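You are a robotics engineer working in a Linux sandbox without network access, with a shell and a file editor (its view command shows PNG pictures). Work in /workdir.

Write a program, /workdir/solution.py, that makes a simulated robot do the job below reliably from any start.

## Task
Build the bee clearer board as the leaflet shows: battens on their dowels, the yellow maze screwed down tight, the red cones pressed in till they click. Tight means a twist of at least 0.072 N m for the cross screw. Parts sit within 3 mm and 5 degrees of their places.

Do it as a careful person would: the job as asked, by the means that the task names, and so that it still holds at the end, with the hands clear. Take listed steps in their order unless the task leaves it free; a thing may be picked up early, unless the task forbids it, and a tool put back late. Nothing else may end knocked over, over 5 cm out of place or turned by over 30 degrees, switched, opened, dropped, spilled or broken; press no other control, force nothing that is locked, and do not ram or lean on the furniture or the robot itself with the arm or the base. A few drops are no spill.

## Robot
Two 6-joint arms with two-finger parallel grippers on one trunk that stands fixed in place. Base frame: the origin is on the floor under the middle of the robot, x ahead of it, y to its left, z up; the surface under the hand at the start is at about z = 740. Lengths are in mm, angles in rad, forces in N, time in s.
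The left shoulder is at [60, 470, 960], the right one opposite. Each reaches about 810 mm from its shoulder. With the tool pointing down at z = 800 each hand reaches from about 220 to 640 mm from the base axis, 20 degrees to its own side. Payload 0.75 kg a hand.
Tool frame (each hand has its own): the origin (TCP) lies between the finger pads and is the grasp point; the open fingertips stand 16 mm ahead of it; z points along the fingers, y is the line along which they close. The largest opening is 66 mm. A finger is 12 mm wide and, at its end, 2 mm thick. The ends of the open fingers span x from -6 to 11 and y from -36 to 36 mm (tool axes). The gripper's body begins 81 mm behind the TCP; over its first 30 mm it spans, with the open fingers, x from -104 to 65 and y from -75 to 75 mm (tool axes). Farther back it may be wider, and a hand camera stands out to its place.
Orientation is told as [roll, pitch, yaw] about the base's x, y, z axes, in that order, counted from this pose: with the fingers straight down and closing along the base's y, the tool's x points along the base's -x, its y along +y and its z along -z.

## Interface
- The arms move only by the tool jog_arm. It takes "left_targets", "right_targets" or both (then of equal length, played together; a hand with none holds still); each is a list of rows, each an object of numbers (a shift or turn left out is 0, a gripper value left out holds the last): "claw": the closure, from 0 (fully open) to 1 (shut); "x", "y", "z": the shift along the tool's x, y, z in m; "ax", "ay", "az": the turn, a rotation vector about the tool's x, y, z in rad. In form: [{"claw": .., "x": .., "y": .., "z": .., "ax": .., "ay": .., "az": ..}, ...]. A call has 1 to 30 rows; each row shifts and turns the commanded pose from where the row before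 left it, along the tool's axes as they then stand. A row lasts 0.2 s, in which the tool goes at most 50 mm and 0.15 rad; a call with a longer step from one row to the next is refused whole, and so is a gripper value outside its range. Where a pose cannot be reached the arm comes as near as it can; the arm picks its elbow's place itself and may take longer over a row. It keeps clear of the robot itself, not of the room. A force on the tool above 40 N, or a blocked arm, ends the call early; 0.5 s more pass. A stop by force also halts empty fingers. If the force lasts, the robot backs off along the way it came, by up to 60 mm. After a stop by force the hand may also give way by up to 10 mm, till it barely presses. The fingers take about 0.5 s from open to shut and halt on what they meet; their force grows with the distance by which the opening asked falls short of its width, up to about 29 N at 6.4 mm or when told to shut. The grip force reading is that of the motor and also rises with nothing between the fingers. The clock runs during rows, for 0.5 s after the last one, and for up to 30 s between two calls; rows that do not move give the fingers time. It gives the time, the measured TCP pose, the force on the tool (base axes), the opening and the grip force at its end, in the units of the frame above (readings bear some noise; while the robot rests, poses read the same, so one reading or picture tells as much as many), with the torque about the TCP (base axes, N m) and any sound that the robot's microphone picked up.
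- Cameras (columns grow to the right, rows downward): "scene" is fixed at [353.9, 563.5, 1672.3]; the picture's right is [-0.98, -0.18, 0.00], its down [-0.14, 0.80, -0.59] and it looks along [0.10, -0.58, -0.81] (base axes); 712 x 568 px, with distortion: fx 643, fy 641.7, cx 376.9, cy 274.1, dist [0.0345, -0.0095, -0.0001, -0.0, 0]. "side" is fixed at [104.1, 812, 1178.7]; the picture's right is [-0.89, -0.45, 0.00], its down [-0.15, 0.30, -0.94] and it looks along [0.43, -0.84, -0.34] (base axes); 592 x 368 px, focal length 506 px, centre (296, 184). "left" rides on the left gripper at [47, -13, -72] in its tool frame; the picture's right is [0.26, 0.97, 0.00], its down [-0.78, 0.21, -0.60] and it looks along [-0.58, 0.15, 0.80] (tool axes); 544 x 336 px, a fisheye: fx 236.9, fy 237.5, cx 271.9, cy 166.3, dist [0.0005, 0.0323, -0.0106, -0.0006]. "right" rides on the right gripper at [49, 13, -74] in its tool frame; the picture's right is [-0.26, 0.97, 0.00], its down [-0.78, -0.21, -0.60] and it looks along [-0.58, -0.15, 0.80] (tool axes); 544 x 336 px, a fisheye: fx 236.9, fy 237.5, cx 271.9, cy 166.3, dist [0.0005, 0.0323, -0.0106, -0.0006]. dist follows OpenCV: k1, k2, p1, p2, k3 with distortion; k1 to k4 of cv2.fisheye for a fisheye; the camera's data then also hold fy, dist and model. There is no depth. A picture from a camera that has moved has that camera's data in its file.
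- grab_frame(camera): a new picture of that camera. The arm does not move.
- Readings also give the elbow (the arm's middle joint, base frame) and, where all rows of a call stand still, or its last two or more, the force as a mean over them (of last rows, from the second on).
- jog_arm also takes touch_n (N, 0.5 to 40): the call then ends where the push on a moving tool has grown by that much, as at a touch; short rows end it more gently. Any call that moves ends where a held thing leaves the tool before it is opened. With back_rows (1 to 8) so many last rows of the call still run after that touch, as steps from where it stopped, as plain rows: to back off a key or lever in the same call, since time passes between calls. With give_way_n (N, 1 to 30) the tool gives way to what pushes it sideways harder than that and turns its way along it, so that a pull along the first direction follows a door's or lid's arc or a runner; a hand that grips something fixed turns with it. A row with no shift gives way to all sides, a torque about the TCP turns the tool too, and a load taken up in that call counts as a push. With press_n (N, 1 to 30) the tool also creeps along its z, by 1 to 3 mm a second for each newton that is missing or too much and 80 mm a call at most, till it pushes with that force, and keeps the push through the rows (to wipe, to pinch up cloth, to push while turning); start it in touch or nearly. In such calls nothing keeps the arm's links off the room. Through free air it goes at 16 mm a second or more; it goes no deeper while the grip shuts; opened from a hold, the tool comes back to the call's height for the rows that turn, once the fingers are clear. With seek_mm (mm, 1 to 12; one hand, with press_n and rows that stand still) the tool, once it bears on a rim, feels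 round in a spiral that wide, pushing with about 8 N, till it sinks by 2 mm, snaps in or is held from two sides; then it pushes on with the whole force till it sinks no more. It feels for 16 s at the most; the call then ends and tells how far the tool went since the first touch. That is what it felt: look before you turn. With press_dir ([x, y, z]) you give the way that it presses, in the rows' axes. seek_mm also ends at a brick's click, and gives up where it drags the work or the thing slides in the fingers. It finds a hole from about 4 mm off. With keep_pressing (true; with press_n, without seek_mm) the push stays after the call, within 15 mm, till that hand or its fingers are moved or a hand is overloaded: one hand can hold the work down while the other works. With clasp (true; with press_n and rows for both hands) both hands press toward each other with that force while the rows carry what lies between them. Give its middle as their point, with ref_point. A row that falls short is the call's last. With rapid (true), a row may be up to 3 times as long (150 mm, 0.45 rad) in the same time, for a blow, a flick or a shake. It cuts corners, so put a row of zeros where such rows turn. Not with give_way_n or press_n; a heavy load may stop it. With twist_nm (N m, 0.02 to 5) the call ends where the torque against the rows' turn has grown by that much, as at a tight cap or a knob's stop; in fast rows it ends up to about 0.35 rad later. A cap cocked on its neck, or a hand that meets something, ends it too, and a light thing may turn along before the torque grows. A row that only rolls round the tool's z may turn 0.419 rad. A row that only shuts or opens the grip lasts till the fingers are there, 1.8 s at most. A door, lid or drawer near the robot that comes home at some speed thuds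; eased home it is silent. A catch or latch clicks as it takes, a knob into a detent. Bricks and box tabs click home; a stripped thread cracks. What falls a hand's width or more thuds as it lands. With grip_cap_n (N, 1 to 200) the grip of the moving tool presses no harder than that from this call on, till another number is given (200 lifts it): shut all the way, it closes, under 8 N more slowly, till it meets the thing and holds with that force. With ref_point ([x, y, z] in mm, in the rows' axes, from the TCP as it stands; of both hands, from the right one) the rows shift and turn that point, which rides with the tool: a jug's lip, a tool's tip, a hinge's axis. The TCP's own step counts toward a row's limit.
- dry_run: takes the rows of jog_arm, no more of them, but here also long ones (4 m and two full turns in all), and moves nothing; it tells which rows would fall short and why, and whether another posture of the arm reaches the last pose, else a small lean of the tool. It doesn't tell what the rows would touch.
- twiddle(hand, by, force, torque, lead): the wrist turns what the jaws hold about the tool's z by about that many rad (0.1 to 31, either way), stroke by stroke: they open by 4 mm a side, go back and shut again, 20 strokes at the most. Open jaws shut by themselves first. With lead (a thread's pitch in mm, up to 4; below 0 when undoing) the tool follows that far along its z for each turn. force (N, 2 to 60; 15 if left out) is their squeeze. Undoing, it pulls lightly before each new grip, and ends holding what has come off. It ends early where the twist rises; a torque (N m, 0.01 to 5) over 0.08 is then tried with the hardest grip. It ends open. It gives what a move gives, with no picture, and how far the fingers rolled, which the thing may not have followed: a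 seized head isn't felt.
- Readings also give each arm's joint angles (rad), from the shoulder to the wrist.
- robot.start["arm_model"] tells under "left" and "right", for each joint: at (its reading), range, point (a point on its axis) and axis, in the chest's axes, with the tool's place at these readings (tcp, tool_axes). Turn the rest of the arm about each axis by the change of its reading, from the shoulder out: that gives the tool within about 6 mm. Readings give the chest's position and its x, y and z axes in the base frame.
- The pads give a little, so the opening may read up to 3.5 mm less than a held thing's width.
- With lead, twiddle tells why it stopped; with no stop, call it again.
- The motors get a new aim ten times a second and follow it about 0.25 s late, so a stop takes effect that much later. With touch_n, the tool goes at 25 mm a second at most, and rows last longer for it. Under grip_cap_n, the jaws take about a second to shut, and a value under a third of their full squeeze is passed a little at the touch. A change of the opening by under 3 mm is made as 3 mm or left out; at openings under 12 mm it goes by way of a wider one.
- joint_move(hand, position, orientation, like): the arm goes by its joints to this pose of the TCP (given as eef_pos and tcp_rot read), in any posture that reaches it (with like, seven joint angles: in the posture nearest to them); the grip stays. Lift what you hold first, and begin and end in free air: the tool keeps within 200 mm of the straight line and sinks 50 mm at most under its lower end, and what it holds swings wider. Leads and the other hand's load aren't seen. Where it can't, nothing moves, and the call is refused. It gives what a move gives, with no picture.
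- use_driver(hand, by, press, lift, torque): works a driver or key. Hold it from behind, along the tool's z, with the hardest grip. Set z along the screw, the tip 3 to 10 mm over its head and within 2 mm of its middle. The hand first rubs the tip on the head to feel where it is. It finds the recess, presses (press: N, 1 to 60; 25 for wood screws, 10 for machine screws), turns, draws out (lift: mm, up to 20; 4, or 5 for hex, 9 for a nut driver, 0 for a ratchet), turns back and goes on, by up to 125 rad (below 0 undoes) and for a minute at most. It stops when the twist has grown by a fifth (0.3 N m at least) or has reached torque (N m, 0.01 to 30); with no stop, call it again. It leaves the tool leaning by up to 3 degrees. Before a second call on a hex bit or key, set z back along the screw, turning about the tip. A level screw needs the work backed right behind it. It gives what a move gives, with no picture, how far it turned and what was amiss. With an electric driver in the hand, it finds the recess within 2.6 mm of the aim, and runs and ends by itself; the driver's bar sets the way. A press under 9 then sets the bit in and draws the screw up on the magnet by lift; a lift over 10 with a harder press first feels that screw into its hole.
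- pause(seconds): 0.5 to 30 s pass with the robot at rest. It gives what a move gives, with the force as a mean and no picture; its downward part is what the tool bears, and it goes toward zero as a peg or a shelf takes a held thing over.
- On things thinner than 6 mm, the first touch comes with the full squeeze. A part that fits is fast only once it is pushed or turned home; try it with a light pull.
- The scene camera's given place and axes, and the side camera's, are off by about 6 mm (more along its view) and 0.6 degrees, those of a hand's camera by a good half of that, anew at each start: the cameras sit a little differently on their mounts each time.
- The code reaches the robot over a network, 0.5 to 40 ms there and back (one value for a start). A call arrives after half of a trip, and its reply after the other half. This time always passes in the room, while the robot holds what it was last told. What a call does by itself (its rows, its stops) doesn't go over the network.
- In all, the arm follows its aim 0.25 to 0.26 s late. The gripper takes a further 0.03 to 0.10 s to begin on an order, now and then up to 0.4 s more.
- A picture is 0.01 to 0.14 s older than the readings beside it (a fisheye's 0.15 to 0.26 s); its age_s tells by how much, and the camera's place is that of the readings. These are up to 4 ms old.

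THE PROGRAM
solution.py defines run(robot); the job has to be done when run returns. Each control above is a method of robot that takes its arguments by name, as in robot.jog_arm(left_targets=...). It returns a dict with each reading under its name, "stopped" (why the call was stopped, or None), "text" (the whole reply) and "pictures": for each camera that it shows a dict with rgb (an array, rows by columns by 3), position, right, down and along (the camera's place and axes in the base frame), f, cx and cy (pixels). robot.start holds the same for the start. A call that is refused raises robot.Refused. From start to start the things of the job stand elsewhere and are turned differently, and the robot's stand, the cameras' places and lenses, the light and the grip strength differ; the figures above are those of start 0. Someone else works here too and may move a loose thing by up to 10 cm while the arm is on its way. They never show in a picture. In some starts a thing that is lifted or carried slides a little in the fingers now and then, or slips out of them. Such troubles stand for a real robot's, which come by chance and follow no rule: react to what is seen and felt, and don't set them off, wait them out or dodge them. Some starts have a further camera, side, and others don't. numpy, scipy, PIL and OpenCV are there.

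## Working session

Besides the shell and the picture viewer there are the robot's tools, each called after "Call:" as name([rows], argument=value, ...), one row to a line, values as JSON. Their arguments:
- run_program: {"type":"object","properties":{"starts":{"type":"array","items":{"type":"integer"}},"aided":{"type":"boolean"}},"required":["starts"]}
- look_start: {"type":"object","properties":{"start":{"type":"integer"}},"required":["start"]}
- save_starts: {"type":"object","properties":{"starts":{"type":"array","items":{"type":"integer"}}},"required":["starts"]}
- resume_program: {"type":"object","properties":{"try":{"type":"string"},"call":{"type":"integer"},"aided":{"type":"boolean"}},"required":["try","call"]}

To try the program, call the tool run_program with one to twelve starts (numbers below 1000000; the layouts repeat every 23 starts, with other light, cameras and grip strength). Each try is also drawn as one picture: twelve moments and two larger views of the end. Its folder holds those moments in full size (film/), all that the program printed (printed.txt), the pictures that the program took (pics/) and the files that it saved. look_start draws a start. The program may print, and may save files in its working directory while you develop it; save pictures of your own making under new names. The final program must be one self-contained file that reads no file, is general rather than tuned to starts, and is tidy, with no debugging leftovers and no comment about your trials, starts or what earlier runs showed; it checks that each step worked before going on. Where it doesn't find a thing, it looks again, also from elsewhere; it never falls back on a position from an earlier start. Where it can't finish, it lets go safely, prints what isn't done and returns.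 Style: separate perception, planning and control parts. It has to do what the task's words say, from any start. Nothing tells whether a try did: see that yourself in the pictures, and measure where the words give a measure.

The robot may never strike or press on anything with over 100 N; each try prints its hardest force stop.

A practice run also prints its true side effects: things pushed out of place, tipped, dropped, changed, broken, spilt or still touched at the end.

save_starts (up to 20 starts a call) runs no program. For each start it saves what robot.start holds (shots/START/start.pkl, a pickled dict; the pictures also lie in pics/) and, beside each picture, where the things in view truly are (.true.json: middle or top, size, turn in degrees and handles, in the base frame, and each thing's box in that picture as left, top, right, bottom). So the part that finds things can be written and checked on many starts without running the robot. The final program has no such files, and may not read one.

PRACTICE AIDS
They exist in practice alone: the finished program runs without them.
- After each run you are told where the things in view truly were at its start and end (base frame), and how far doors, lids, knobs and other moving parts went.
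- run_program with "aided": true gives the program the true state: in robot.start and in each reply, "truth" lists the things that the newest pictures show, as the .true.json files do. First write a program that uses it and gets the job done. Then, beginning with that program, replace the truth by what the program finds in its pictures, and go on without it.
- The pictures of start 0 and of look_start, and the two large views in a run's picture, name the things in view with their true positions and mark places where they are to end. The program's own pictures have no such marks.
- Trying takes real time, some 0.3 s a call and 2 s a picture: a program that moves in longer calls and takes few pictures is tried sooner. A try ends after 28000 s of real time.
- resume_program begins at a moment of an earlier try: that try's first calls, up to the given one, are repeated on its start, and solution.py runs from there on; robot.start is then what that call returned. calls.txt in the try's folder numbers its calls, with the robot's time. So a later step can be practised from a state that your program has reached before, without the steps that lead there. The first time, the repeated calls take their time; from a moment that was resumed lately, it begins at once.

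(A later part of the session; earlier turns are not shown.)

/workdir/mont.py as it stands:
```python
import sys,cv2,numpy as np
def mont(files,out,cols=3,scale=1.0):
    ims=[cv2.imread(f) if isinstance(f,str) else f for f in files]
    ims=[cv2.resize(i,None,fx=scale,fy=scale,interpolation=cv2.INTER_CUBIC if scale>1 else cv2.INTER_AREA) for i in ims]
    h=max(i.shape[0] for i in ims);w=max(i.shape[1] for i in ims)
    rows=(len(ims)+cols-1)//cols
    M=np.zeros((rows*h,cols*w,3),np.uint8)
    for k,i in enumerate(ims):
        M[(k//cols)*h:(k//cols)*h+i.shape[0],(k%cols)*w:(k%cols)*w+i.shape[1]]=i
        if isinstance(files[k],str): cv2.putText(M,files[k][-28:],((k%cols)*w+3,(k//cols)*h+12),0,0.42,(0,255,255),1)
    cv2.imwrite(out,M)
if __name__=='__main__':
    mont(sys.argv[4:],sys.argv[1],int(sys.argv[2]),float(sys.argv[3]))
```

```bash
cd /workdir && cat src/60_control.py src/65_sight.py
```

```text
# ======================================================================================
# Control: moving the soft arms
# ======================================================================================

class Arm:
    """One arm's readings, its last command, and how far its joints lag behind a command.

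    Friction leaves each joint some play round the middle of its lag. A command therefore leads
    the wanted angle by that middle, and by the play in the direction of travel.
    """

    PLAY = np.array([0.0055, 0.011, 0.0045, 0.002, 0.0015, 0.005])
    STIFFNESS = np.array([300, 300, 200, 45, 45, 20]) * 1000.0
    LEAST_STEP = np.array([0.003, 0.003, 0.003, 0.0008, 0.0008, 0.003])

    def __init__(self, hand, start):
        self.hand = hand
        self.kinematics = Kinematics(start["arm_model"][hand], np.array(start["chest position"]))
        self.model, self.shoulder = ArmModel(self.kinematics), self.kinematics.shoulder
        self.read(start)
        self.aim, self.lag = self.q.copy(), np.zeros(6)

    def read(self, reply):
        weights = np.array([10, 10, 10, 3000, 3000, 3000])
        q = self.kinematics.joints(reply[self.hand + "_joint angles"])
        miss = weights * twist_between(self.kinematics.forward(q), told_tool_pose(reply, self.hand))
        jacobian = weights[:, None] * self.kinematics.jacobian(q)
        self.q = q + np.linalg.solve(jacobian.T @ jacobian + 3000 ** 2 * np.eye(6), jacobian.T @ miss)
        self.opening = reply[self.hand + "_gripper_width"]
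        self.force = np.array(reply[self.hand + "_force"])

    @property
    def tool(self):
        return self.model.tool(self.q)

    frame = tool                            # as the carrier of a part

    def commands_for(self, path):
        """The aims that make the joints follow a path, and their last directions of travel."""
        aims, heading, turning_point = [], np.zeros(6), self.q
        for q in path:
            moves = np.abs(q - turning_point) > 0.0007
            heading = np.where(moves, np.sign(q - turning_point), heading)
            turning_point = np.where(moves, q, turning_point)
            aims.append(q + self.lag + heading * self.PLAY)
        return aims, heading

    def rows_for(self, aims):
        """The rows that take the command through these aims."""
        poses = [self.kinematics.forward(aim) for aim in [self.aim] + aims]
        steps = [inverse(a) @ b for a, b in zip(poses, poses[1:])]
        self.aim = aims[-1]
        return [dict(zip(("x", "y", "z", "ax", "ay", "az"),
                         map(float, np.r_[step[:3, 3] / 1000, rotvec(step[:3, :3])])))
                for step in steps]

    def learn_lag(self, before, heading):
        """Learns from a move through free air that began at the angles before."""
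        stuck = (self.q - before) * heading < 0.0004
        surprise = self.aim - self.q - heading * self.PLAY - self.lag
        trust = np.where(stuck | (np.abs(self.q - before).max() > 0.1), 0.8, 0.5)
        self.lag = self.lag + np.abs(heading) * trust * surprise

    def pressing(self, q, force):
        """The angles to ask for, so that the tool stays at q and pushes with this force."""
        return q + self.kinematics.jacobian(q)[:3].T @ force / self.STIFFNESS

    def circling(self, q, radii):
        """A path on which the wrist alone leads the tool round its place at q."""
        sideways = self.kinematics.jacobian(q)[:2, 3:]
        upright = np.vstack([sideways, 150 * self.kinematics.jacobian(q)[5, 3:]])
        to_joints = np.linalg.solve(upright.T @ upright + 400 * np.eye(3), sideways.T)
        return [q + np.r_[0, 0, 0, to_joints @ (radius * rot_z(1.1 * k)[:2, 0])]
                for k, radius in enumerate(radii)]

    def misses(self, goal, points):
        """How far points that ride on the tool are from where the goal has them."""
        return apply(goal, points) - apply(self.tool, points)

    def correction(self, goal, points):
        """The angles that mend a small miss; its last part is left to the finer wrist."""
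        tool = self.tool
        weights = np.vstack([np.diag([1, 1, 0.6]) @ carried(tool[:3, 3], point)[:3] / np.sqrt(len(points))
                             for point in apply(tool, points)] + [np.eye(6)[3:] * [[50], [50], [100]]])
        miss = weights @ twist_between(tool, goal)
        jacobian = weights @ self.kinematics.jacobian(self.q + self.model.errors[:6])
        used = np.ones(6, bool)
        for least in (self.LEAST_STEP * [1, 1, 1, 0, 0, 0], self.LEAST_STEP, None):
            step, part = np.zeros(6), jacobian[:, used]
            step[used] = np.linalg.solve(part.T @ part + 30 * np.eye(used.sum()), part.T @ miss)
            if least is not None:
                used &= np.abs(step) >= least
        return self.q + step

    def joints_for(self, tool):
        q = self.model.joints_for(tool)
        if q is None:
            raise Mishap(f"the {self.hand} arm cannot reach {tool[:3, 3].round()}")
        return q


class Mishap(Exception):
    """A step went otherwise than planned; it may be tried again."""


class Rig:
    """Moves the arms, alone or together, and takes their pictures."""

    ROW_SHIFT, ROW_TURN, ROWS = 36.0, 0.11, 30

    def __init__(self, robot):
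        self.robot = robot
        self.arms = {hand: Arm(hand, robot.start) for hand in HANDS}
        self.reply, self.heard = robot.start, ""

    def call(self, control, **arguments):
        try:
            self.reply = getattr(self.robot, control)(**arguments)
        except self.robot.Refused as refusal:
            for arm in self.arms.values():
                arm.aim = arm.q + arm.lag
            raise Mishap(f"a move was refused: {refusal}") from refusal
        for arm in self.arms.values():
            arm.read(self.reply)
        self.heard += " ".join(re.findall("heard: .*", self.reply["text"]))
        return self.reply

    def send(self, rows, **options):
        """Sends rows for one or both arms. Returns why they were stopped, or None."""
        for first in range(0, len(next(iter(rows.values()))), self.ROWS):
            targets = {arm.hand + "_targets": own[first:first + self.ROWS] for arm, own in rows.items()}
            stopped = self.call("jog_arm", **targets, **options)["stopped"]
            if stopped:
                for arm in rows:
                    arm.aim = arm.q + arm.lag
                return stopped
        return None

    def follow(self, paths, free=True, opening=None, **options):
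        """Leads arms along joint paths of equal length; free says that nothing is in the way."""
        rows, before, headings, aims = {}, {}, {}, {}
        for arm, path in paths.items():
            aims[arm], headings[arm] = arm.commands_for(path)
        lead_in = int(np.ceil(max(
            self._rows_needed([arm.kinematics.forward(q) for q in (arm.aim, own[0])]) / 1.2
            for arm, own in aims.items())))
        for arm, own in aims.items():
            own = list(np.linspace(arm.aim, own[0], lead_in + 1)[1:-1]) + own + own[-1:]
            rows[arm], before[arm] = arm.rows_for(own), arm.q
            if opening is not None:
                rows[arm][0]["claw"] = 1 - opening / Fingers.WIDEST
        stopped = self.send(rows, **options)
        if stopped:
            raise Mishap(stopped)
        for arm in paths if free else ():
            arm.learn_lag(before[arm], headings[arm])

    def _fractions(self, length, speed):
        """Eased fractions of a way that is so many full rows long."""
        count = int(np.ceil(length / speed)) + (2 if length > 0.15 else 0)
        steps = np.minimum(np.minimum(np.arange(count) + 0.5, np.arange(count)[::-1] + 0.5), 2.0)
        return np.cumsum(steps) / steps.sum() if count else np.ones(1)

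    def _rows_needed(self, poses):
        twists = np.array([twist_between(a, b) for a, b in zip(poses, poses[1:])])
        return len(twists) * max(norm(twists[:, :3]).max() / self.ROW_SHIFT,
                                 norm(twists[:, 3:]).max() / self.ROW_TURN)

    def _joint_paths(self, legs, speed):
        """Paths of equal length for legs (from, to) of each arm."""
        length = max(max(self._rows_needed([arm.kinematics.forward(q) for q in np.linspace(*leg, 9)]),
                         np.abs(leg[1] - leg[0]).max() / 0.2) for arm, leg in legs.items())
        fractions = self._fractions(length, speed)
        return {arm: [a + f * (b - a) for f in fractions] for arm, (a, b) in legs.items()}

    def swing(self, goals, speed=1.0, **options):
        """Moves arms by their joints to the given angles."""
        self.follow(self._joint_paths({arm: (arm.q, goal) for arm, goal in goals.items()}, speed), **options)

    def swing_through(self, arm, stations, speed=1.0, **options):
        legs = zip([arm.q] + stations, stations)
        self.follow({arm: [q for leg in legs for q in self._joint_paths({arm: leg}, speed)[arm]]}, **options)

    def glide(self, goals, speed=1.0, **options):
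        """Moves tools in straight lines to the given poses; two of them keep their distance."""
        length = max(self._rows_needed([arm.tool, goal]) for arm, goal in goals.items())
        start, end = (np.mean([tool[:3, 3] for tool in tools], 0)
                      for tools in ([arm.tool for arm in goals], goals.values()))
        paths = {}
        for arm, goal in goals.items():
            tool = arm.tool
            turn = twist_between(tool, goal)[3:]
            lever, last_lever = tool[:3, 3] - start, rot(-turn) @ (goal[:3, 3] - end)
            paths[arm] = [arm.joints_for(pose(
                start + f * (end - start) + rot(f * turn) @ (lever + f * (last_lever - lever)),
                rot(f * turn) @ tool[:3, :3])) for f in self._fractions(length, speed)]
        self.follow(paths, **options)

    def trace(self, arm, tools, rows_each=3):
        """Leads a tool that touches something through a few poses that lie close together."""
        stations = [arm.joints_for(tool) for tool in tools]
        legs = zip([arm.q] + stations, stations)
        self.follow({arm: [q for leg in legs for q in np.linspace(*leg, rows_each + 1)[1:]]}, free=False)

    def settle(self, goals, across=0.7, height=1.2, points=None, tries=6):
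        """Mends what is left of a move until points on the tools are at their goals."""
        points = points or dict.fromkeys(goals, [Fingers.TIP * EZ])
        for _ in range(tries):
            misses = {arm: arm.misses(goal, points[arm]) for arm, goal in goals.items()}
            off = [arm for arm, miss in misses.items()
                   if norm(miss[:, :2]).max() > across or abs(miss[:, 2].mean()) > height]
            if not off:
                return
            self.swing({arm: arm.correction(goals[arm], points[arm]) for arm in off})

    def set_opening(self, arms, opening, **options):
        rows = {}
        for arm in arms:
            rows[arm] = arm.rows_for([arm.q + arm.lag] * 2) + [{"claw": 1 - opening / Fingers.WIDEST}, {}]
        return self.send(rows, **options)

    def picture(self, camera):
        return self.robot.grab_frame(camera=camera)["pictures"][camera]

    def look(self, arm):
        view = View(self.picture(arm.hand), arm.tool @ arm.model.mount)
        view.hide_fingers(arm.tool, arm.opening)
        return view
# ======================================================================================
# Control: looking
# ======================================================================================

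class Sight:
    """Looks through the hand cameras and keeps the things' poses up to date."""

    IN_HAND = np.array([1.5, 0.6, 1.0, 0.02, 0.04, 0.015])
    IN_BOTH_HANDS = np.array([1.5, 0.6, 1.0, 0.02, 0.004, 0.004])

    def __init__(self, rig, room):
        self.rig, self.room = rig, room
        self.board = Part(BOARD, None)
        self.forget()

    def forget(self):
        """Starts the calibration afresh."""
        models = {hand: arm.model for hand, arm in self.rig.arms.items()}
        self.calibration = Calibration(models, self.board)

    def board_was_touched(self):
        self.calibration.board_may_have_moved(2.0, 0.006)

    @property
    def assembly(self):
        return Assembly([thing for thing in self.room.things if thing.seat is not None])

    def _in_the_way(self, part):
        """The things that may hide a part; an obstacle's box is too rough for that."""
        return [thing for thing in self.room.things if thing is not part and not isinstance(thing.shape, Lump)]

    def board_in(self, arm, view):
        """The board's pose as this hand will meet it."""
        assembly, loose = self.assembly, [thing for thing in self._in_the_way(self.board) if thing.seat is None]
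        for distance, turn in ((0.3, 0.001), (8.0, 0.03)):
            self.calibration.board_may_have_moved(distance, turn)
            fit = self.calibration.see_board(arm.hand, arm.q, view, assembly, loose)
            note("board", view, fit, self.board.frame)  # DEV
            if fit.good():
                return fit.frame
        raise Mishap("the board is not seen where it was")

    def _fit(self, view, part, start, prior, pivot):
        lever = carried(pivot, start[:3, 3])
        fit = best_fit(view, part.shape, [start] * 3, lever @ prior @ lever.T, self._in_the_way(part))
        note(part.shape.name, view, fit, start)  # DEV
        if not fit.good(0.5 if part.shape in (CONE, SCREW) else 0.6, 5 if part.shape is SCREW else 10) or fit.weakest < 0.25:
            raise Mishap(f"the {part.shape.name} is not seen where it was")
        return fit.frame

    def resting(self, arm, view, part, across=2.5, turn=0.03):
        """The pose of a part that lies about where it is thought to."""
        pivot = arm.tool[:3, 3] * (1, 1, 0) + part.frame[2, 3] * EZ
        turn *= 4 if part.shape is CONE else 1
        prior = spread(across, 0.5, 0.02 if part.shape is CONE else 0.004, turn)
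        if part.shape is CONE:
            pivot = part.frame[:3, 3]
        prior += self.calibration.doubt(arm.hand, arm.q, pivot)
        return squared_up(part.shape, self._fit(view, part, part.frame, prior, pivot))

    def locate(self, arm, view, part):
        """The pose of a part that is to be gripped, as this hand will meet it."""
        if part.seat is not None:
            return self.board_in(arm, view) @ part.local
        if part.carrier is not None and part.carrier.shape is BLOCK:
            return self.resting(arm, view, part.carrier) @ part.local
        try:
            return self.resting(arm, view, part)
        except Mishap:
            return self.resting(arm, view, part, 7, 0.08)

    def held(self, arm, view, hold):
        """Measures how a held part lies in this hand."""
        axes = np.kron(np.eye(2), arm.tool[:3, :3])
        deviations = self.IN_BOTH_HANDS if len(hold.arms) == 2 else self.IN_HAND
        prior, pivot = axes @ np.diag(deviations ** 2) @ axes.T, apply(arm.tool, Fingers.PAD)
        if hold.part.shape is SCREW:
            prior, pivot = spread(0.7, 0.3, 0.04, 0.001), hold.part.frame[:3, 3]
        for widening in (1, 4):
            try:
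                frame = self._fit(view, hold.part, hold.expected(arm), widening ** 2 * prior, pivot)
            except Mishap:
                if widening > 1:
                    raise
            else:
                return hold.regrip(arm, inverse(frame) @ arm.tool)

    def off_seat(self, arm, view, part, seat):
        """How far across and how far above its seat each hole of a part lies."""
        seated = self.board_in(arm, view) @ seat
        prior = spread(1.2, 2.5, 0.08 if part.shape is CONE else 2.5 / norm(part.shape.holes).max(), 0.01)
        frame = self._fit(view, part, seated, prior, seated[:3, 3])
        misses = apply(frame, part.shape.holes) - apply(seated, part.shape.holes)
        return norm(misses[:, :2]), misses[:, 2]

    def screw_seat(self, arm, view, seat):
        """Where a screw's seat on the maze is, as this hand will meet it."""
        (maze,) = self.room.of(MAZE)
        self.board_was_touched()
        with contextlib.suppress(Mishap):
            self.board_in(arm, view)
        return self.resting(arm, view, maze, 1.5, 0.01) @ inverse(maze.local) @ seat

    def standing_proud(self, view, screw, seated, expected):
        """How far a screw's head stands above its seat."""
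        start = raised(seated, expected)
        frame = self._fit(view, screw, start, spread(0.25, 1.2, 0.015, 0.001), start[:3, 3])
        return frame[2, 3] - seated[2, 3]
```

```bash
cd /workdir && cat src/70_hands.py src/75_screws.py
```

```text
# ======================================================================================
# Control: taking, carrying and fitting parts
# ======================================================================================

class Hold:
    """A part in one hand or in both, with each tool's pose in the part's axes."""

    def __init__(self, part, grips):
        self.part, self.arms, self.origin = part, list(grips), part.frame
        self.grips = {arm: grip.tool for arm, grip in grips.items()}
        self.opening = min(grip.opening for grip in grips.values())
        self.widths = {arm: arm.opening for arm in grips}
        part.carrier, part.seat = self.arms[0], None
        self.regrip(self.arms[0], self.grips[self.arms[0]])

    def regrip(self, arm, grip):
        self.grips[arm] = grip
        self.part.local = inverse(self.grips[self.arms[0]])

    def expected(self, arm):
        """The part's pose by this hand's grip, and in line with the other hand if that holds it too."""
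        frame, pivot = arm.tool @ inverse(self.grips[arm]), apply(arm.tool, Fingers.PAD)
        for other in set(self.arms) - {arm}:
            assumed, actual = (unit(apply(tool, Fingers.PAD) - pivot) for tool in (frame @ self.grips[other], other.tool))
            frame = pose(pivot, rot(cross(assumed, actual))) @ shifted(frame, -pivot)
        return frame

    def tools(self, frame):
        """The tools' poses that bring the part to this pose."""
        return {arm: frame @ grip for arm, grip in self.grips.items()}

    def slipped(self):
        return [arm for arm, width in self.widths.items() if arm.opening < 0.55 * width]


def all_raised(tools, height):
    return {arm: raised(tool, height) for arm, tool in tools.items()}


class Hands:
    """The basic things that the hands do with parts."""

    HOVER, LIFT, CARRYING_SPEED = 38.0, 32.0, 0.7

    def __init__(self, rig, room, sight):
        self.rig, self.room, self.sight, self.board = rig, room, sight, sight.board
        self.hold = None

    def travel(self, arm, tool, opening=None):
        """Takes a tool to a pose, over whatever is in the way."""
        load = self.hold.part if self.hold and arm in self.hold.arms else None
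        stations = route(arm, arm.joints_for(tool), self.room, load)
        self.rig.swing_through(arm, stations, self.CARRYING_SPEED if load else 1.0, opening=opening)
        note("travel", len(stations), twist_between(tool, arm.tool) * [1, 1, 1, 1e3, 1e3, 1e3])  # DEV

    def rise(self, arms, height):
        self.rig.glide({arm: raised(arm.tool, height) for arm in arms})

    def park(self, arm):
        """Moves a hand up and aside, out of the other's way."""
        rest = pose(arm.shoulder * (0, 0.9, 0) + (370, 0, 960), DOWN)
        if norm(arm.tool[:3, 3] - rest[:3, 3]) > 30:
            self.travel(arm, rest)

    def make_room_for(self, arms):
        for arm in self.rig.arms.values():
            if arm not in arms:
                self.park(arm)

    def reach_round(self, part, grips):
        """Brings open fingers round a part, having looked at it from close by."""
        self.make_room_for(grips)
        expected = {arm: part.frame @ grip.tool for arm, grip in grips.items()}
        for arm, grip in grips.items():
            self.travel(arm, raised(expected[arm], self.HOVER), grip.opening)
        goals = {arm: self.sight.locate(arm, self.rig.look(arm), part) @ grip.tool for arm, grip in grips.items()}
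        if any(norm(arm.misses(goal, [np.zeros(3)])[0, :2]) > 3 for arm, goal in goals.items()):
            self.rig.glide(all_raised(goals, 24))
        self.rig.glide(all_raised(goals, 7))
        self.rig.glide(goals, free=False)
        self.rig.settle(goals, 1.1, 1.1, tries=4)
        note("reached", [twist_between(arm.tool, goal) * [1, 1, 1, 1e3, 1e3, 1e3] for arm, goal in goals.items()])  # DEV

    def shut_on(self, arms, shape):
        self.rig.set_opening(arms, 0, grip_cap_n=20 if shape is CONE else 200)
        note("shut", [arm.opening for arm in arms], [self.rig.reply[a.hand + "_gripper_force"] for a in arms])  # DEV
        if not all(shape.GRIPPED[0] < arm.opening < shape.GRIPPED[1] for arm in arms):
            raise Mishap(f"the fingers did not close on the {shape.name}")

    def take(self, part, grips):
        self.reach_round(part, grips)
        self.shut_on(grips, part.shape)
        self.hold = Hold(part, grips)
        self.rise(grips, self.LIFT)
        self.check_hold()

    def check_hold(self):
        if self.hold.slipped():
            raise Mishap(f"the {self.hold.part.shape.name} slipped from the fingers")

    def carry(self, frame):
        """Takes the held part to a pose."""
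        tools = self.hold.tools(frame)
        if len(tools) == 1:
            self.travel(*tools.popitem())
        else:
            start = self.hold.part.frame
            height = max(start[2, 3], frame[2, 3], TABLE + Board.THICK + Board.DOWEL_HEIGHT + 14)
            for station in (raised(start, height - start[2, 3]), raised(frame, height - frame[2, 3])):
                self.rig.glide(self.hold.tools(station), self.CARRYING_SPEED)
            self.rig.glide(tools)
        self.check_hold()

    def release(self):
        """Opens the fingers and draws them up."""
        hold, self.hold = self.hold, None
        hold.part.ride(self.board if resting_height(hold.part.frame[:3, 3], self.board) > TABLE else None)
        self.rig.set_opening(hold.arms, hold.opening)
        self.rise(hold.arms, self.HOVER)

    def put_down(self, frame):
        """Sets the held part down at a pose and lets go of it."""
        hold = self.hold
        self.carry(raised(frame, 22))
        for arm in hold.arms:
            self.sight.held(arm, self.rig.look(arm), hold)
        self.rig.glide(hold.tools(raised(frame, 6)))
        self.rig.glide(hold.tools(raised(frame, -0.7)), free=False)
        note("put", twist_between(frame, hold.part.frame) * [1, 1, 1, 1e3, 1e3, 1e3])  # DEV
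        self.release()
        hold.part.frame = at_rest(hold.part.shape, frame)
        self.sight.board_was_touched()

    def let_go(self):
        """Frees the hands after a mishap; a part that is still held is put back."""
        hold = self.hold
        with contextlib.suppress(Mishap):
            if hold is not None and not hold.slipped():
                self.rig.glide({arm: raised(arm.tool, 25) for arm in hold.arms})
                self.put_down(hold.origin)
        with contextlib.suppress(Mishap):
            if self.hold is not None and len(hold.slipped()) < len(hold.arms):
                height = resting_height(hold.part.frame[:3, 3], self.board) + 26
                self.rig.glide({arm: raised(arm.tool, min(height - arm.tool[2, 3], 0))
                                for arm in hold.arms if arm not in hold.slipped()}, 0.3, free=False)
        if self.hold is not None:
            self.hold = None
            hold.part.ride(None)
        for arm in self.rig.arms.values():
            self.rig.set_opening([arm], min(arm.opening + 14, Fingers.WIDEST))
            if arm.tool[2, 3] < TABLE + 80:
                with contextlib.suppress(Mishap):
                    self.rise([arm], 45)
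        self.sight.board_was_touched()

    def pull_board(self, batten, grips, place):
        """Slides the board to a place by a batten that sits on its dowels."""
        self.reach_round(batten, grips)
        self.shut_on(grips, LONG)
        shift = place @ inverse(self.board.frame)
        self.rig.glide({arm: shift @ arm.tool for arm in grips}, 0.3, free=False)
        self.board.frame = place
        self.sight.calibration.board_may_have_moved(4, 0.015)
        self.rig.set_opening(grips, min(grip.opening for grip in grips.values()))
        self.rise(grips, self.HOVER)
        for arm in grips:
            self.sight.board_in(arm, self.rig.look(arm))

    def press_in(self, arm):
        """Presses on what is held, harder step by step. Tells whether it clicked."""
        start, self.rig.heard = arm.q, ""
        with contextlib.suppress(Mishap):
            for force in (10, 17, 22, 26, 30, 34, 38):
                self.rig.swing({arm: arm.pressing(start, -force * EZ)}, free=False)
                note("press", force, arm.tool[:3, 3], arm.force, self.rig.heard)  # DEV
                if self.rig.heard:
                    break
        self.rig.swing({arm: arm.q}, free=False)
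        return bool(re.search("snap|click", self.rig.heard))

    def _aim(self, seat):
        """Looks at the held part and the board. Returns the tools' poses that seat the part."""
        hold, goals = self.hold, {}
        for arm in hold.arms:
            view = self.rig.look(arm)
            self.sight.held(arm, view, hold)
            goals[arm] = self.sight.board_in(arm, view) @ seat @ hold.grips[arm]
        return goals

    def _mating_points(self):
        """For each hand the points of the held part that it has to aim, in its tool's axes."""
        points = {arm: apply(inverse(grip), self.hold.part.shape.holes) for arm, grip in self.hold.grips.items()}
        if len(points) == 1:
            return points
        return {arm: own[[norm(own).argmin()]] for arm, own in points.items()}

    def mate(self, seat, depth):
        """Lowers the held part onto its seat on the board; it has to slide in by depth."""
        hold = self.hold
        self.carry(raised(self.board.frame @ seat, depth + 14))
        goals = self._aim(seat)
        for attempt in range(6):
            self.rig.glide(all_raised(goals, depth + 3.5))
            goals, points = self._aim(seat), self._mating_points()

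            def heights():
                return {arm: -arm.misses(goals[arm], points[arm])[:, 2].mean() for arm in hold.arms}

            self.rig.settle(all_raised(goals, depth + 3), 0.55, 1.5, points)
            note("over", [arm.misses(goals[arm], points[arm]) for arm in hold.arms])  # DEV
            self.rig.glide(all_raised(goals, depth - 7), 0.1, free=False)
            note("down", [arm.misses(goals[arm], points[arm]) for arm in hold.arms], [a.force for a in hold.arms])  # DEV
            self.sight.board_was_touched()
            if max(heights().values()) > depth - 3:
                radii = [0.6, 1, 1.3, 1.5] + [1.6] * 5 + [2.2] * 6 + [1.5, 0.7, 0]
                self.rig.follow({arm: arm.circling(arm.joints_for(raised(goals[arm], depth - 7)), radii)
                                 for arm in hold.arms}, free=False)
                note("circled", [arm.misses(goals[arm], points[arm]) for arm in hold.arms], [a.force for a in hold.arms])  # DEV
            self.check_hold()
            if max(heights().values()) <= depth - 3:
                self.rig.glide(all_raised(goals, -2), 0.15, free=False)
                note("home", [arm.misses(goals[arm], points[arm]) for arm in hold.arms], [a.force for a in hold.arms])  # DEV
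                return goals
            self.rig.glide(all_raised(goals, depth + 8))
        raise Mishap(f"the {hold.part.shape.name} does not go onto its seat")

    def lap_in(self, seat):
        """Lowers a short batten onto its dowels, the end under the camera first.

        Its shoulders have less play than the dowels' chamfers allow for. So each end is landed on
        its dowel's top well clear of them, and then slid against them till it drops.
        """
        hold, (arm,) = self.hold, self.hold.arms
        near, far = sorted(SHORT.holes, key=lambda hole: norm(hole - hold.grips[arm][:3, 3]))
        along, outward = unit(far - near), np.sign(seat[0, 3]) * seat[0, :3]

        def offset(ahead, near_out, near_up, far_out, far_up):
            turn = rot(cross(along, (far_out - near_out) * outward + (far_up - near_up) * EZ) / norm(far - near))
            return pose(near + ahead * along + near_out * outward + near_up * EZ - turn @ near, turn)

        aside = offset(0, 27, 24, 27, 24)
        self.carry(self.board.frame @ seat @ aside)
        for attempt in range(4):
            if attempt:
                self.rig.glide(hold.tools(self.board.frame @ seat @ aside))
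            seated = self._aim(seat)[arm] @ inverse(hold.grips[arm])
            points = self._mating_points()

            def tool(*offsets):
                return seated @ offset(*offsets) @ hold.grips[arm]

            def state():  # DEV
                m = apply(inverse(seated) @ hold.part.frame, np.array([near, far])) - (near, far)  # DEV
                return np.c_[m @ along, m @ outward, m[:, 2]], arm.force  # DEV

            self.rig.glide({arm: tool(1.8, 1.8, 17, 2.2, 21)})
            self.rig.glide({arm: tool(1.8, 1.8, 12, 2.2, 16)})
            self.rig.settle({arm: tool(1.8, 1.8, 12, 2.2, 16)}, 0.9, 1.5, points)
            note("over", state())  # DEV
            self.rig.trace(arm, [tool(1.8, 1.8, 5.5, 2.2, 11)], 4)
            note("landed", state())  # DEV
            self.rig.trace(arm, [tool(-3, -3, 4.5, 2.2, 10), tool(0, 0, 3, 2.2, 8)], 4)
            note("slid", state())  # DEV
            self.sight.board_was_touched()
            self.check_hold()
            if apply(inverse(seated) @ hold.part.frame, near)[2] - near[2] < 6:
                self.rig.trace(arm, [tool(0, 0, 2.5, 2.2, 4), tool(0, 0, 1.5, -2, 1), tool(0, 0, 0.5, -6, -2),
                                     tool(0, 0, -1.5, 0, -6)], 4)
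                note("home", state())  # DEV
                return
            self.rig.glide({arm: tool(0, 0, 24, 0, 24)})
        raise Mishap("the short batten does not go onto its dowels")


# ======================================================================================
# Control: setting and tightening screws
# ======================================================================================

class Screwing:
    """Sets screws into the maze and turns them home between the fingertips."""

    LONG_STROKE, SHORT_STROKE, LAST_STROKE, ROW_ROLL = 5.0, 2.4, 1.2, 0.4
    SEATING_TWIST = 0.04

    def __init__(self, hands):
        self.hands, self.rig, self.sight = hands, hands.rig, hands.sight

    def insert(self, seat):
        """Lets the held screw down into its hole and leaves it standing there."""
        hold, (arm,) = self.hands.hold, self.hands.hold.arms
        seated = self.hands.board.frame @ seat
        aside = 28 * np.sign(seat[0, 3]) * self.hands.board.frame[:3, 0]

        def tip_at(offset):
            return hold.tools(shifted(seated, offset + Screw.LENGTH * EZ))

        self.hands.carry(shifted(seated, aside + (Screw.LENGTH + 16) * EZ))
        for attempt in range(24):
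            if attempt % 3 == 0:
                # The steel shows best against the bare board.
                self.rig.glide(tip_at(aside + 6 * EZ))
                view = self.rig.look(arm)
                seated = self.sight.screw_seat(arm, view, seat)
                self.sight.held(arm, view, hold)
                self.rig.glide(tip_at(6 * EZ))
            if self._peck(arm, seated, tip_at) < -1.8:
                for depth in (6, 9):
                    self.rig.glide(tip_at(-depth * EZ), free=False)
                    note("down", self._tip(seated), arm.force)  # DEV
                self.hands.check_hold()
                if self._tip(seated)[2] < -5:
                    note("in", self.rig.look(arm))  # DEV
                    self.hands.release()
                    hold.part.seat, hold.part.local = seat, raised(seat, Screw.STANDING)
                    return
            self.hands.rise([arm], 5 - self._tip(seated)[2])
            self.hands.check_hold()
        raise Mishap("the screw does not go into its hole")

    def _tip(self, seated):
        return apply(self.hands.hold.part.frame, SCREW.holes[0]) - seated[:3, 3]

    def _peck(self, arm, seated, tip_at):
        """Dips the tip towards the hole by the shoulder alone, which keeps its line. Gives its height."""
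        points = [apply(self.hands.hold.part.local, SCREW.holes[0])]
        shoulder = carried(arm.tool[:3, 3], seated[:3, 3])[:3] @ arm.kinematics.jacobian(arm.q)[:, 1]
        way = shoulder / shoulder[2]
        self.rig.glide(tip_at(2.5 * way))
        for _ in range(10):
            tip = self._tip(seated)
            if norm(tip - tip[2] * way) < 0.4 and 1 < tip[2] < 4.5:
                break
            self.rig.swing({arm: arm.correction(tip_at(np.clip(tip[2], 1.5, 4) * way)[arm], points)})
        tip = self._tip(seated)
        self.rig.swing({arm: arm.q - np.eye(6)[1] * (tip[2] + 3) / shoulder[2]}, free=False)
        note("peck", tip - tip[2] * way, self._tip(seated))  # DEV
        return self._tip(seated)[2]

    def drive(self, screw):
        """Turns a standing screw down till it bears, and then tight."""
        arm = min(self.rig.arms.values(), key=lambda arm: upright_strain([arm], [screw.frame[:3, 3]])[0])
        seated, proud = self.hands.board.frame @ screw.seat, screw.local[2, 3] - screw.seat[2, 3]
        heading = heading_of(seated[:3, 3] - arm.shoulder)

        def over(height, stroke, aside=0.0):
            """The tool's pose before a stroke, with the head that far along the pads."""
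            axes = tool_axes(heading + stroke / 2)
            return pose(seated[:3, 3] + (Fingers.TIP + height) * EZ - aside * axes[:, 0], axes)

        def look(stroke):
            nonlocal seated, proud
            self.rig.glide({arm: raised(arm.tool, seated[2, 3] + Fingers.TIP + 15 - arm.tool[2, 3])}, opening=32)
            self.rig.swing({arm: arm.joints_for(over(15, stroke))})
            view = self.rig.look(arm)
            seated = self.sight.screw_seat(arm, view, screw.seat)
            proud = self.sight.standing_proud(view, screw, seated, max(proud, 0))
            screw.local = raised(screw.seat, proud)
            note("proud", proud)  # DEV
            self.rig.glide({arm: over(max(proud, 0) + 3, stroke)}, opening=18)

        self.hands.make_room_for([arm])
        self.hands.travel(arm, over(30, self.LONG_STROKE), 32)
        for count in range(18):
            stroke = self.LONG_STROKE if proud > 0.9 else self.SHORT_STROKE
            if count % 3 == 0:
                look(stroke)
            bears = self._stroke(arm, over(max(proud - 1, 0.5), stroke), stroke, twist_nm=self.SEATING_TWIST)
            proud -= stroke / (2 * np.pi) * Screw.PITCH
            if bears and proud < 1.2 or proud < -0.6:
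                break
        # The pads hold more twist in a quick stroke than in a slow one.
        for count in range(8):
            if count % 2 == 0:
                look(self.LAST_STROKE)
            self._stroke(arm, over(0.5, self.LAST_STROKE, 2.0), self.LAST_STROKE, 2.0)
        look(0)
        self.hands.rise([arm], self.hands.HOVER)
        if proud > 1:
            raise Mishap("the screw does not come down")

    def _stroke(self, arm, start, angle, aside=0.0, **options):
        """Grips the head, turns it and opens again. Tells whether the twist ended the stroke."""
        turn_back = arm.joints_for(start)[5] - arm.q[5]
        if abs(turn_back) > 0.3:
            self._roll(arm, turn_back, 0.0)
        self.rig.glide({arm: start}, free=False)
        self.rig.settle({arm: start}, 0.7, 0.7, tries=3)
        miss = twist_between(arm.tool, start)[:3]  # DEV
        self.hands.shut_on([arm], SCREW)
        roll = arm.q[5]  # DEV
        stopped = self._roll(arm, angle, aside, **options)
        note("stroke", miss, arm.q[5] - roll, arm.opening, stopped or "")  # DEV
        self.rig.set_opening([arm], 18)
        return stopped is not None and "left the tool" not in stopped

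    def _roll(self, arm, angle, aside, **options):
        """Rolls the tool quickly round a line that runs so far aside of its own axis."""
        pivot = arm.kinematics.forward(arm.aim) @ pose(aside * EX)
        angles = np.linspace(0, angle, int(np.ceil(abs(angle) / self.ROW_ROLL - 1e-6)) + 1)[1:]
        aims = [arm.kinematics.postures(pivot @ pose(axes=rot_z(a)) @ pose(-aside * EX))[0] for a in angles]
        return self.rig.send({arm: arm.rows_for(aims)}, **options)
```

```bash
cd /workdir && cat src/80_survey.py src/90_job.py dev/lib.py dev/dry.py
```

```text
# ======================================================================================
# Control: looking over the table
# ======================================================================================

class Survey:
    """Finds the board and everything round it, and calibrates the arms on the way."""

    # Stations: a point of the board as it first lay (x mirrored for the right arm), distance and turn.
    CLOSE = [(230, 20, 330, 0), (150, 0, 290, 0), (120, 30, 190, 0), (200, -20, 200, -0.7), (240, 70, 220, 1.2)]
    WIDE = [(170, 150, 250, 0.4), (370, 130, 270, 0), (370, -90, 270, 0)]

    def __init__(self, hands):
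        self.hands, self.rig, self.room, self.sight = hands, hands.rig, hands.room, hands.sight
        self.board, self.first_place, self.calibrated = hands.board, None, False

    def look_round(self):
        """Brings the room up to date. Looks again from elsewhere while a part is missing."""
        for arm in self.rig.arms.values():
            if arm.model.mount is None:
                self._find_mount(arm)
            self.hands.park(arm)
        if not self.calibrated:
            self.sight.forget()
            self._find_board()
            self.first_place = self.board.frame
        for shift in ((0, 0), (-50, -50), (50, 40)):
            chart = Chart([view for arm in self.rig.arms.values() for view in self._views(arm, shift)])
            if not self.calibrated:
                self.room.front, self.room.right = find_table_edges(chart)
                self.calibrated = True
            if self._take_stock(chart):
                break

    def _find_mount(self, arm):
        def mount():
            picture = self.rig.picture(arm.hand)
            return find_camera_mount(picture, told_tool_pose(self.rig.reply, arm.hand), arm.opening)

        found = [mount()]
        self.hands.park(arm)
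        found.append(mount())
        note("mount", [(m[:3, 3], fit.support) for m, fit in found])  # DEV
        arm.model.mount = max(found, key=lambda pair: pair[1].support)[0]

    def _distant_views(self):
        """Views of the whole table with their cameras' doubt: the fixed cameras first, then the hands."""
        for camera in self.rig.robot.start["pictures"]:
            if camera not in HANDS:
                picture = self.rig.picture(camera)
                yield View(picture, told_camera_pose(picture)), spread(6, 8, 0.011, 0.011)
        for arm, x in itertools.product(self.rig.arms.values(), (520, 440)):
            tool = looking_at(arm, np.array([x, 0.3 * arm.shoulder[1] - 60, TABLE]), 340)
            if tool is not None:
                self.hands.travel(arm, tool, Fingers.WIDEST)
                view = self.rig.look(arm)
                self.hands.park(arm)
                yield view, spread(8, 8, 0.05, 0.05)

    def _find_board(self):
        for view, doubt in self._distant_views():
            frame = find_board(view, self.sight.assembly, doubt, self.board.local)
            if frame is not None:
                self.board.frame = frame
                self.sight.calibration.board_may_have_moved(15, 0.02)
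                if self.board not in self.room.things:
                    self.room.things.append(self.board)
                return
        raise Mishap("the board is not to be seen")

    def _view(self, arm, point, distance, turn):
        """Looks at a point. Gives the view, the joint angles and whether the board was seen, or None."""
        tool = looking_at(arm, point, distance, turn)
        if tool is None or arm.model.joints_for(tool) is None:
            return None
        self.hands.travel(arm, tool, Fingers.WIDEST)
        view = self.rig.look(arm)
        try:
            self.sight.board_in(arm, view)
        except Mishap:
            return view, arm.q, False
        return view, arm.q, True

    def _views(self, arm, shift):
        """One arm's views from its stations."""
        side = np.sign(arm.shoulder[1])
        stations = [(self.board.frame, self.CLOSE[:1] if self.calibrated else self.CLOSE),
                    (self.first_place, self.CLOSE[1:2] * self.calibrated + self.WIDE)]
        shots = [self._view(arm, apply(frame, (side * (x + shift[0]), y + shift[1], 0)), distance, turn)
                 for frame, own in stations for x, y, distance, turn in own]
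        shots = [shot for shot in shots if shot is not None]
        self.hands.park(arm)
        if sum(seen for _, _, seen in shots) < (1 if self.calibrated else 4):
            self._find_board()
            raise Mishap(f"the {arm.hand} hand did not see the board")
        for view, q, _ in shots:
            view.camera = arm.model.tool(q) @ arm.model.mount
        return [view for view, _, _ in shots]

    def _take_stock(self, chart):
        """Finds all that is not fixed anew. Tells whether all parts are there."""
        room, complete = self.room, True
        blocks = room.of(BLOCK)
        room.things[:] = [thing for thing in room.things if thing.seat is not None
                          or thing in [self.board] + blocks or thing.carrier in blocks]
        for shape in (LONG, SHORT, MAZE, CONE, BLOCK):
            wanted = max(sum(slot.shape is shape for slot in SLOTS), 1) - len(room.of(shape))
            frames = find_parts(chart, shape, wanted, room, self.board) if wanted else []
            complete &= len(frames) == wanted
            for part in [Part(shape, frame) for frame in frames]:
                room.things.append(part)
                if resting_height(part.frame[:3, 3], self.board) > TABLE:
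                    part.ride(self.board)
                for at in ScrewBlock.SCREWS if shape is BLOCK else ():
                    room.things.append(Part(SCREW, pose(at), part))
        room.things += find_lumps(chart, room)
        note("stock", chart, room)  # DEV
        return complete


# ======================================================================================
# The job
# ======================================================================================

class Job:
    """Fills the slots in the leaflet's order, and looks round anew after each mishap."""

    MISHAPS, STEPS = 14, 120

    def __init__(self, robot):
        self.rig, self.room = Rig(robot), Room()
        self.sight = Sight(self.rig, self.room)
        self.hands = Hands(self.rig, self.room, self.sight)
        self.screwing, self.survey = Screwing(self.hands), Survey(self.hands)
        self.arms, self.board = list(self.rig.arms.values()), self.sight.board
        self.planner = Planner(self.arms, self.room, self.board)
        self.place, self.tight, self.mishaps = None, [], 0
        self.surveyed = self.inspected = False

    def run(self):
        for _ in range(self.STEPS):
            checkpoint(self)  # DEV
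            try:
                if not self.step():
                    break
            except Mishap as mishap:
                print(f"Mishap: {mishap}.")
                note("MISHAP", mishap)  # DEV
                self.mishaps, self.surveyed = self.mishaps + 1, False
                self.hands.let_go()
                if self.mishaps > self.MISHAPS:
                    break
        with contextlib.suppress(Mishap):
            self.hands.make_room_for([])
        undone = [slot.name for slot in SLOTS if not self.done(slot)]
        print("Not done: " + ", ".join(undone) + "." if undone else "The board is built.")

    def occupant(self, slot):
        return next((part for part in self.room.of(slot.shape) if part.seat is not None
                     and norm(part.seat[:3, 3] - slot.seats[0][:3, 3]) < 1), None)

    def done(self, slot):
        part = self.occupant(slot)
        return part is not None and (slot.shape is not SCREW or part in self.tight)

    def loose(self, shape):
        return [part for part in self.room.of(shape) if part.seat is None]

    def step(self):
        """Does the next thing that is to be done. Tells whether there was one."""
        pending = [slot for slot in SLOTS if not self.done(slot)]
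        if not self.surveyed:
            self.survey.look_round()
            self.surveyed = True
        elif not pending:
            if self.inspected:
                return False
            self.inspect()
        elif pending[0] is not SLOTS[0] and not self.board_is_in_place():
            self.bring_board()
        else:
            self.work_on([slot for slot in pending if slot.shape is pending[0].shape])
        return True

    def board_is_in_place(self):
        return self.place is not None and norm(self.board.frame[:3, 3] - self.place[:3, 3]) < 25

    def work_on(self, slots):
        """Takes the nearest loose part a step towards one of these alike slots."""
        shape = slots[0].shape
        empty = [slot for slot in slots if self.occupant(slot) is None][:1 if shape is LONG else None]
        if not empty:
            screw = self.occupant(slots[0])
            self.screwing.drive(screw)
            self.tight.append(screw)
            return
        if not self.loose(shape):
            raise Mishap(f"no {shape.name} is to be found")
        part, slot = min(itertools.product(self.loose(shape), empty), key=lambda pair: norm(
            pair[0].frame[:2, 3] - (self.board.frame @ pair[1].seats[0])[:2, 3]))
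        note("WORK", slot.name, part.frame[:3, 3])  # DEV
        if shape is LONG:
            self.take_long(part, self.board.frame @ slot.seats[0])
            self.fit(part, slot.seats[0])
        elif shape is CONE and is_lying(part.frame):
            self.shift(part, self.planner.righting(part, slot))
        else:
            move = self.planner.fitting(part, slot)
            relay = None
            if shape is not SCREW and (move is None or move.cost > 2 * Planner.EASY):
                relay = self.planner.relay(part, slot)
            if move is None or relay is not None and relay.cost < move.cost:
                self.shift(part, relay)
            else:
                note("fit", move.arm.hand, move.cost, np.degrees(tilt_of(DOWN @ (part.frame @ move.grip.tool)[:3, :3])))  # DEV
                seat = min(slot.seats, key=lambda seat: np.abs(self.board.frame @ seat - move.target).sum())
                self.hands.take(part, {move.arm: move.grip})
                self.fit(part, seat)

    def shift(self, part, move):
        """Carries out a planned move to a resting place."""
        if move is None:
            raise Mishap(f"the {part.shape.name} cannot be taken where it lies")
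        note("shift", part.shape.name, move.arm.hand, move.cost, move.target[:3, 3], np.degrees(tilt_of(move.target)))  # DEV
        self.hands.take(part, {move.arm: move.grip})
        self.hands.put_down(move.target)

    def long_grips(self, batten, target):
        if batten.frame[:3, 0] @ target[:3, 0] < 0:
            batten.frame = batten.frame @ pose(axes=rot_z(np.pi))
        grips = self.planner.two_handed(batten, target)
        if grips is None:
            raise Mishap("a long batten or its place is out of reach")
        return grips

    def take_long(self, batten, target):
        self.hands.take(batten, self.long_grips(batten, target))

    def bring_board(self):
        """Takes a step towards pulling the board within reach, since its far side is not."""
        place = self.planner.working_place()
        way = self.planner.board_way(place)
        intruders = [thing for thing in self.planner.intruders(way) if thing.shape in (LONG, SHORT, MAZE, CONE)]
        part = min(intruders, key=lambda thing: thing.shape is LONG, default=None)
        if part is None:
            batten = self.occupant(SLOTS[0])
            self.hands.pull_board(batten, self.long_grips(batten, place @ batten.seat), place)
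            self.place = place
        elif part.shape is LONG:
            ride = self.board.frame @ pose((0, 45, 0))
            self.take_long(part, ride)
            self.hands.put_down(ride)
        else:
            self.shift(part, self.planner.clearing(part, way))

    def fit(self, part, seat):
        """Puts the held part onto its seat, and checks that it sits there."""
        if part.shape is SCREW:
            self.screwing.insert(seat)
            return
        if part.shape is SHORT:
            self.hands.lap_in(seat)
        else:
            self.hands.mate(seat, {LONG: Board.DOWEL_HEIGHT, MAZE: Board.PEG_HEIGHT, CONE: Cone.COLLAR}[part.shape])
        clicked = part.shape is not CONE or self.hands.press_in(self.hands.hold.arms[0])
        self.hands.release()
        if not clicked:
            raise Mishap("the cone did not click")
        part.seat = part.local = seat
        self.confirm(part)

    def confirm(self, part):
        """Looks at a fitted part from above; one that is not on its seat counts as loose again."""
        holes = apply(part.frame, part.shape.holes)
        for point in holes if part.shape is LONG else [holes.mean(0)]:
            arm = min(self.arms, key=lambda arm: norm(arm.shoulder - point))
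            if not any(self._sits(arm, part, point, turn) for turn in (0.9, -0.5, 0)):
                part.seat = None
                raise Mishap(f"a {part.shape.name} does not sit on its seat")

    def _sits(self, arm, part, point, turn):
        tool = looking_at(arm, point, 190, turn * np.sign(arm.shoulder[1]))
        if tool is None:
            return False
        self.hands.make_room_for([arm])
        self.hands.travel(arm, tool, Fingers.WIDEST)
        try:
            across, above = self.sight.off_seat(arm, self.rig.look(arm), part, part.seat)
        except Mishap:
            return False
        near = norm(apply(part.frame, part.shape.holes) - point) < 130
        note("sits", part.shape.name, across[near], above[near])  # DEV
        return across[near].max() < 3 and above[near].max() < 3.5

    def inspect(self):
        """Checks that nothing has left its seat during the later steps."""
        parts = [self.occupant(slot) for slot in SLOTS if slot.shape is not SCREW]
        for part in sorted(parts, key=lambda part: part.frame[1, 3]):
            self.confirm(part)
        self.inspected = True


def run(robot):
    Job(robot).run()
import glob,sys,pickle,time,os
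sys.path.insert(0,'/workdir');sys.path.insert(0,'/workdir/dev')
for _f in sorted(glob.glob('/workdir/src/*.py')): exec(compile(open(_f).read(),_f,'exec'),globals())
np.set_printoptions(precision=2,suppress=True,linewidth=170)
from mont import mont
class Rec:
    """records all calls to log.pkl (appended)"""
    def __init__(s,robot):
        s.r=robot;s.start=robot.start;s.Refused=robot.Refused;s.f=open('log.pkl','wb');s.n=0
        pickle.dump(('start',{},robot.start),s.f)
    def __getattr__(s,name):
        def f(**k):
            s.n+=1
            r=getattr(s.r,name)(**k);pickle.dump((name,k,r),s.f);s.f.flush();return r
        return f
    def note(s,name,**k): pickle.dump(('note:'+name,k,None),s.f);s.f.flush()
def readlog(d):
    out=[];f=open((glob.glob(f'/workdir/runs/{d}/log.pkl') or glob.glob(f'/workdir/runs/{d}*/log.pkl'))[0],'rb')
    while True:
        try: out.append(pickle.load(f))
        except EOFError: return out
def start(s): return pickle.load(open(f'/workdir/shots/{s}/start.pkl','rb'))
def draw(view,fits=(),scale=1):
    im=np.clip(view.rgb,0,255).astype(np.uint8)[:,:,::-1].copy();im[view.usable==0]=im[view.usable==0]//2+(40,0,40)
    im=cv2.resize(im,None,fx=scale,fy=scale,interpolation=cv2.INTER_CUBIC)
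    for f in fits:
        if not hasattr(f,'search'): continue
        for u,ok in zip(f.search.pixels,f.on_edge): cv2.circle(im,tuple(np.rint((u+0.5)*scale-0.5).astype(int)),1,(0,200,0) if ok else (255,0,255),-1)
    return im
def logpics(run):
    L=readlog(run);out=[];last=None
    for n,k,r in L:
        if r is not None and r.get('time_s') is not None: last=r
        if n=='grab_frame': out.append((k['camera'],r['pictures'][k['camera']],last))
    return L[0][2],out
STATE={'k':0}
def note(label,*a):
    x=STATE.get('x');n=(x.robot.n+x.calls0) if x else 0
    if a and isinstance(a[0],View):
        view,fit=a[0],(a[1] if len(a)>1 else None);os.makedirs('v',exist_ok=True);STATE['k']+=1;k=STATE['k']
        cv2.imwrite(f'v/{k:03d}{label[:6].replace(" ","")}.jpg',draw(view,[fit] if fit else []),[1,93])
        a=(f'#{k}',)+(('%.2f %d w%.2f'%(fit.support,fit.found,fit.weakest),twist_between(a[2],fit.frame)*[1,1,1,1e3,1e3,1e3]) if fit else ())
    def f(v):
        if isinstance(v,np.ndarray): return '('+' '.join('%.1f'%u for u in v.ravel())+')'
        if isinstance(v,(list,tuple)): return ' '.join(map(f,v))
        return '%.2f'%v if isinstance(v,float) else str(v)
    with open('log.txt','a') as o: print(f'[{n}]',label,f(a),file=o)
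SHARED=dict(BOARD=BOARD,MAZE=MAZE,CONE=CONE,SCREW=SCREW,BLOCK=BLOCK,LONG=LONG,SHORT=SHORT)
def dump(o,path):
    class P(pickle.Pickler):
        def persistent_id(s,v): return next((k for k,u in SHARED.items() if u is v),None)
    with open(path,'wb') as f: P(f).dump(o)
def undump(path):
    class U(pickle.Unpickler):
        def persistent_load(s,k): return SHARED[k]
    return U(open(path,'rb')).load()
"""dry run of the planner on saved rooms"""
from lib import *
import lib
from lay import things
cv2.setNumThreads(1)
class FakeRobot:
    def __init__(s,st): s.start=st
class FH:
    def __init__(s,j): s.j=j;s.hold=None
    def take(s,p,g):
        for a,gr in g.items(): a.joints_for(p.frame@gr.tool);a.joints_for(raised(p.frame@gr.tool,38))
        s.p=p;s.g=g;p.ride(None)
    def put_down(s,f):
        for a,gr in s.g.items(): a.joints_for(f@gr.tool);a.joints_for(raised(f@gr.tool,38))
        s.p.frame=at_rest(s.p.shape,f)
        if resting_height(f[:3,3],s.j.board)>TABLE: s.p.ride(s.j.board)
    def pull_board(s,b,g,place): s.j.board.frame=place
    def let_go(s): raise SystemError
    def make_room_for(s,a): pass
def fit(s,part,seat):
    for a,gr in s.hands.g.items(): a.joints_for(s.board.frame@seat@gr.tool)
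    part.carrier=s.board;part.seat=part.local=seat
Job.fit=fit;Job.inspect=lambda s:setattr(s,'inspected',True);Screwing.drive=lambda s,sc:None
def room_for(s):
    j=Job(FakeRobot(start(s)));j.hands=FH(j);j.surveyed=True;r=j.room
    if os.path.exists(f'/tmp/w/x{s}.ck'):
        x=undump(f'/tmp/w/x{s}.ck');j.board.frame=x.board.frame;r.front,r.right=x.room.front,x.room.right;r.things+=[j.board]+[t for t in x.room.things if t is not x.board]
    else:
        T={}
        for k in (s,s+23):
            if k<40:
                os.chdir('/workdir')
                for t in things(k): T[(t['name'],round(t['centre'][0]/9),round(t['centre'][1]/9))]=t
                break
        T=list(T.values());b=[t for t in T if t['name']=='clearer board'][0];bx,by=b['centre'][:2]
        j.board.frame=flat_pose(bx,by,749,deg(b['yaw'])%np.pi);r.things.append(j.board);r.front=min(t['centre'][0] for t in T if t['name']=='long batten')-32;r.right=by-470
        for t in T:
            sh={'long batten':LONG,'short batten':SHORT,'escape maze':MAZE}.get(t['name']);c=t['centre']
            if sh: r.things.append(Part(sh,flat_pose(*c[:2],740,deg(t['yaw']))))
            if t['name']=='escape cone': r.things.append(Part(CONE,lying_cone(np.array([c[0],c[1],740.]),deg(t['yaw']))))
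            if 'driver' in t['name']: r.things.append(Part(Lump((-30,-19,0),(30,19,36)),flat_pose(*c[:2],740,deg(t['yaw']))))
        r.things+=[Part(BLOCK,flat_pose(bx+114,by-345,740,np.pi/2)),Part(Lump((-105,-70,0),(105,70,36)),flat_pose(bx,460,740,0)),Part(Lump((0,-210,0),(300,210,270)),flat_pose(bx+130,by,740,0))]
    blk=r.of(BLOCK)[0];r.things+=[Part(SCREW,pose(at),blk) for at in ScrewBlock.SCREWS]
    return j
def dry(s):
    j=room_for(s);out=[]
    def note(l,*a):
        if l=='two': out.append('%s'%('None' if a[1] is None else '%.0f'%a[1]))
        if l=='place': out.append('P(%d,%d)%.0f'%(*a[0],a[1]))
        if l=='WORK' and a[0]!=note.last: out.append('|'+''.join(w[0] for w in a[0].split()));note.last=a[0]
        if l=='fit': out.append('F%s%.0f'%(a[0][0],a[1]))
        if l=='shift': out.append('%s>%s%.0f%s'%(a[0][0],a[1][0],a[2],'^' if 5<a[4]<30 else ''))
    note.last=None;lib.note=note;lib.checkpoint=lambda j:None;t0=time.time()
    try:
        for k in range(60):
            if not j.step(): break
        else: out.append('LOOP')
    except Mishap as m: out.append('!! %s'%m)
    print(s,'%.0fs'%(time.time()-t0),' '.join(out)[:700],flush=True);j.rig.robot=None;return j
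def top(room,sc=0.36):
    im=np.full((int(700*sc),int(1300*sc),3),255,np.uint8);P=lambda p:np.rint(np.c_[(600-p[:,1]),(860-p[:,0])]*sc).astype(np.int32)
    for t in room.things:
        if t.shape is CONE: pts=np.concatenate([ring(z*EZ,r,1,RED)[:,0] for z,r in ((-6,12.4),(0,18),(46,4.7))])
        else: pts=outline_points(t.shape)
        cv2.polylines(im,[cv2.convexHull(P(apply(t.frame,pts)))],True,(0,0,255) if t.shape is CONE else (255,0,255) if isinstance(t.shape,Lump) else (0,110,0))
    cv2.polylines(im,[P(np.array([[860,room.right],[room.front,room.right],[room.front,600]]))],False,(255,155,0));cv2.rectangle(im,(0,0),(im.shape[1]-1,im.shape[0]-1),0)
    return im
if __name__=='__main__':
    ims=[]
    for s in (list(map(int,sys.argv[1:])) or [1,21,3,4,5,7,10,12,16,19,25,22,0,6,8,9,11,13,14,15,17,18,20]):
        j=dry(s);dump(j,f'/tmp/w/j{s}.ck');im=top(j.room);cv2.putText(im,str(s),(5,20),0,0.7,0,2);ims.append(im)
    mont(ims,'/workdir/v/a.png',3)
```

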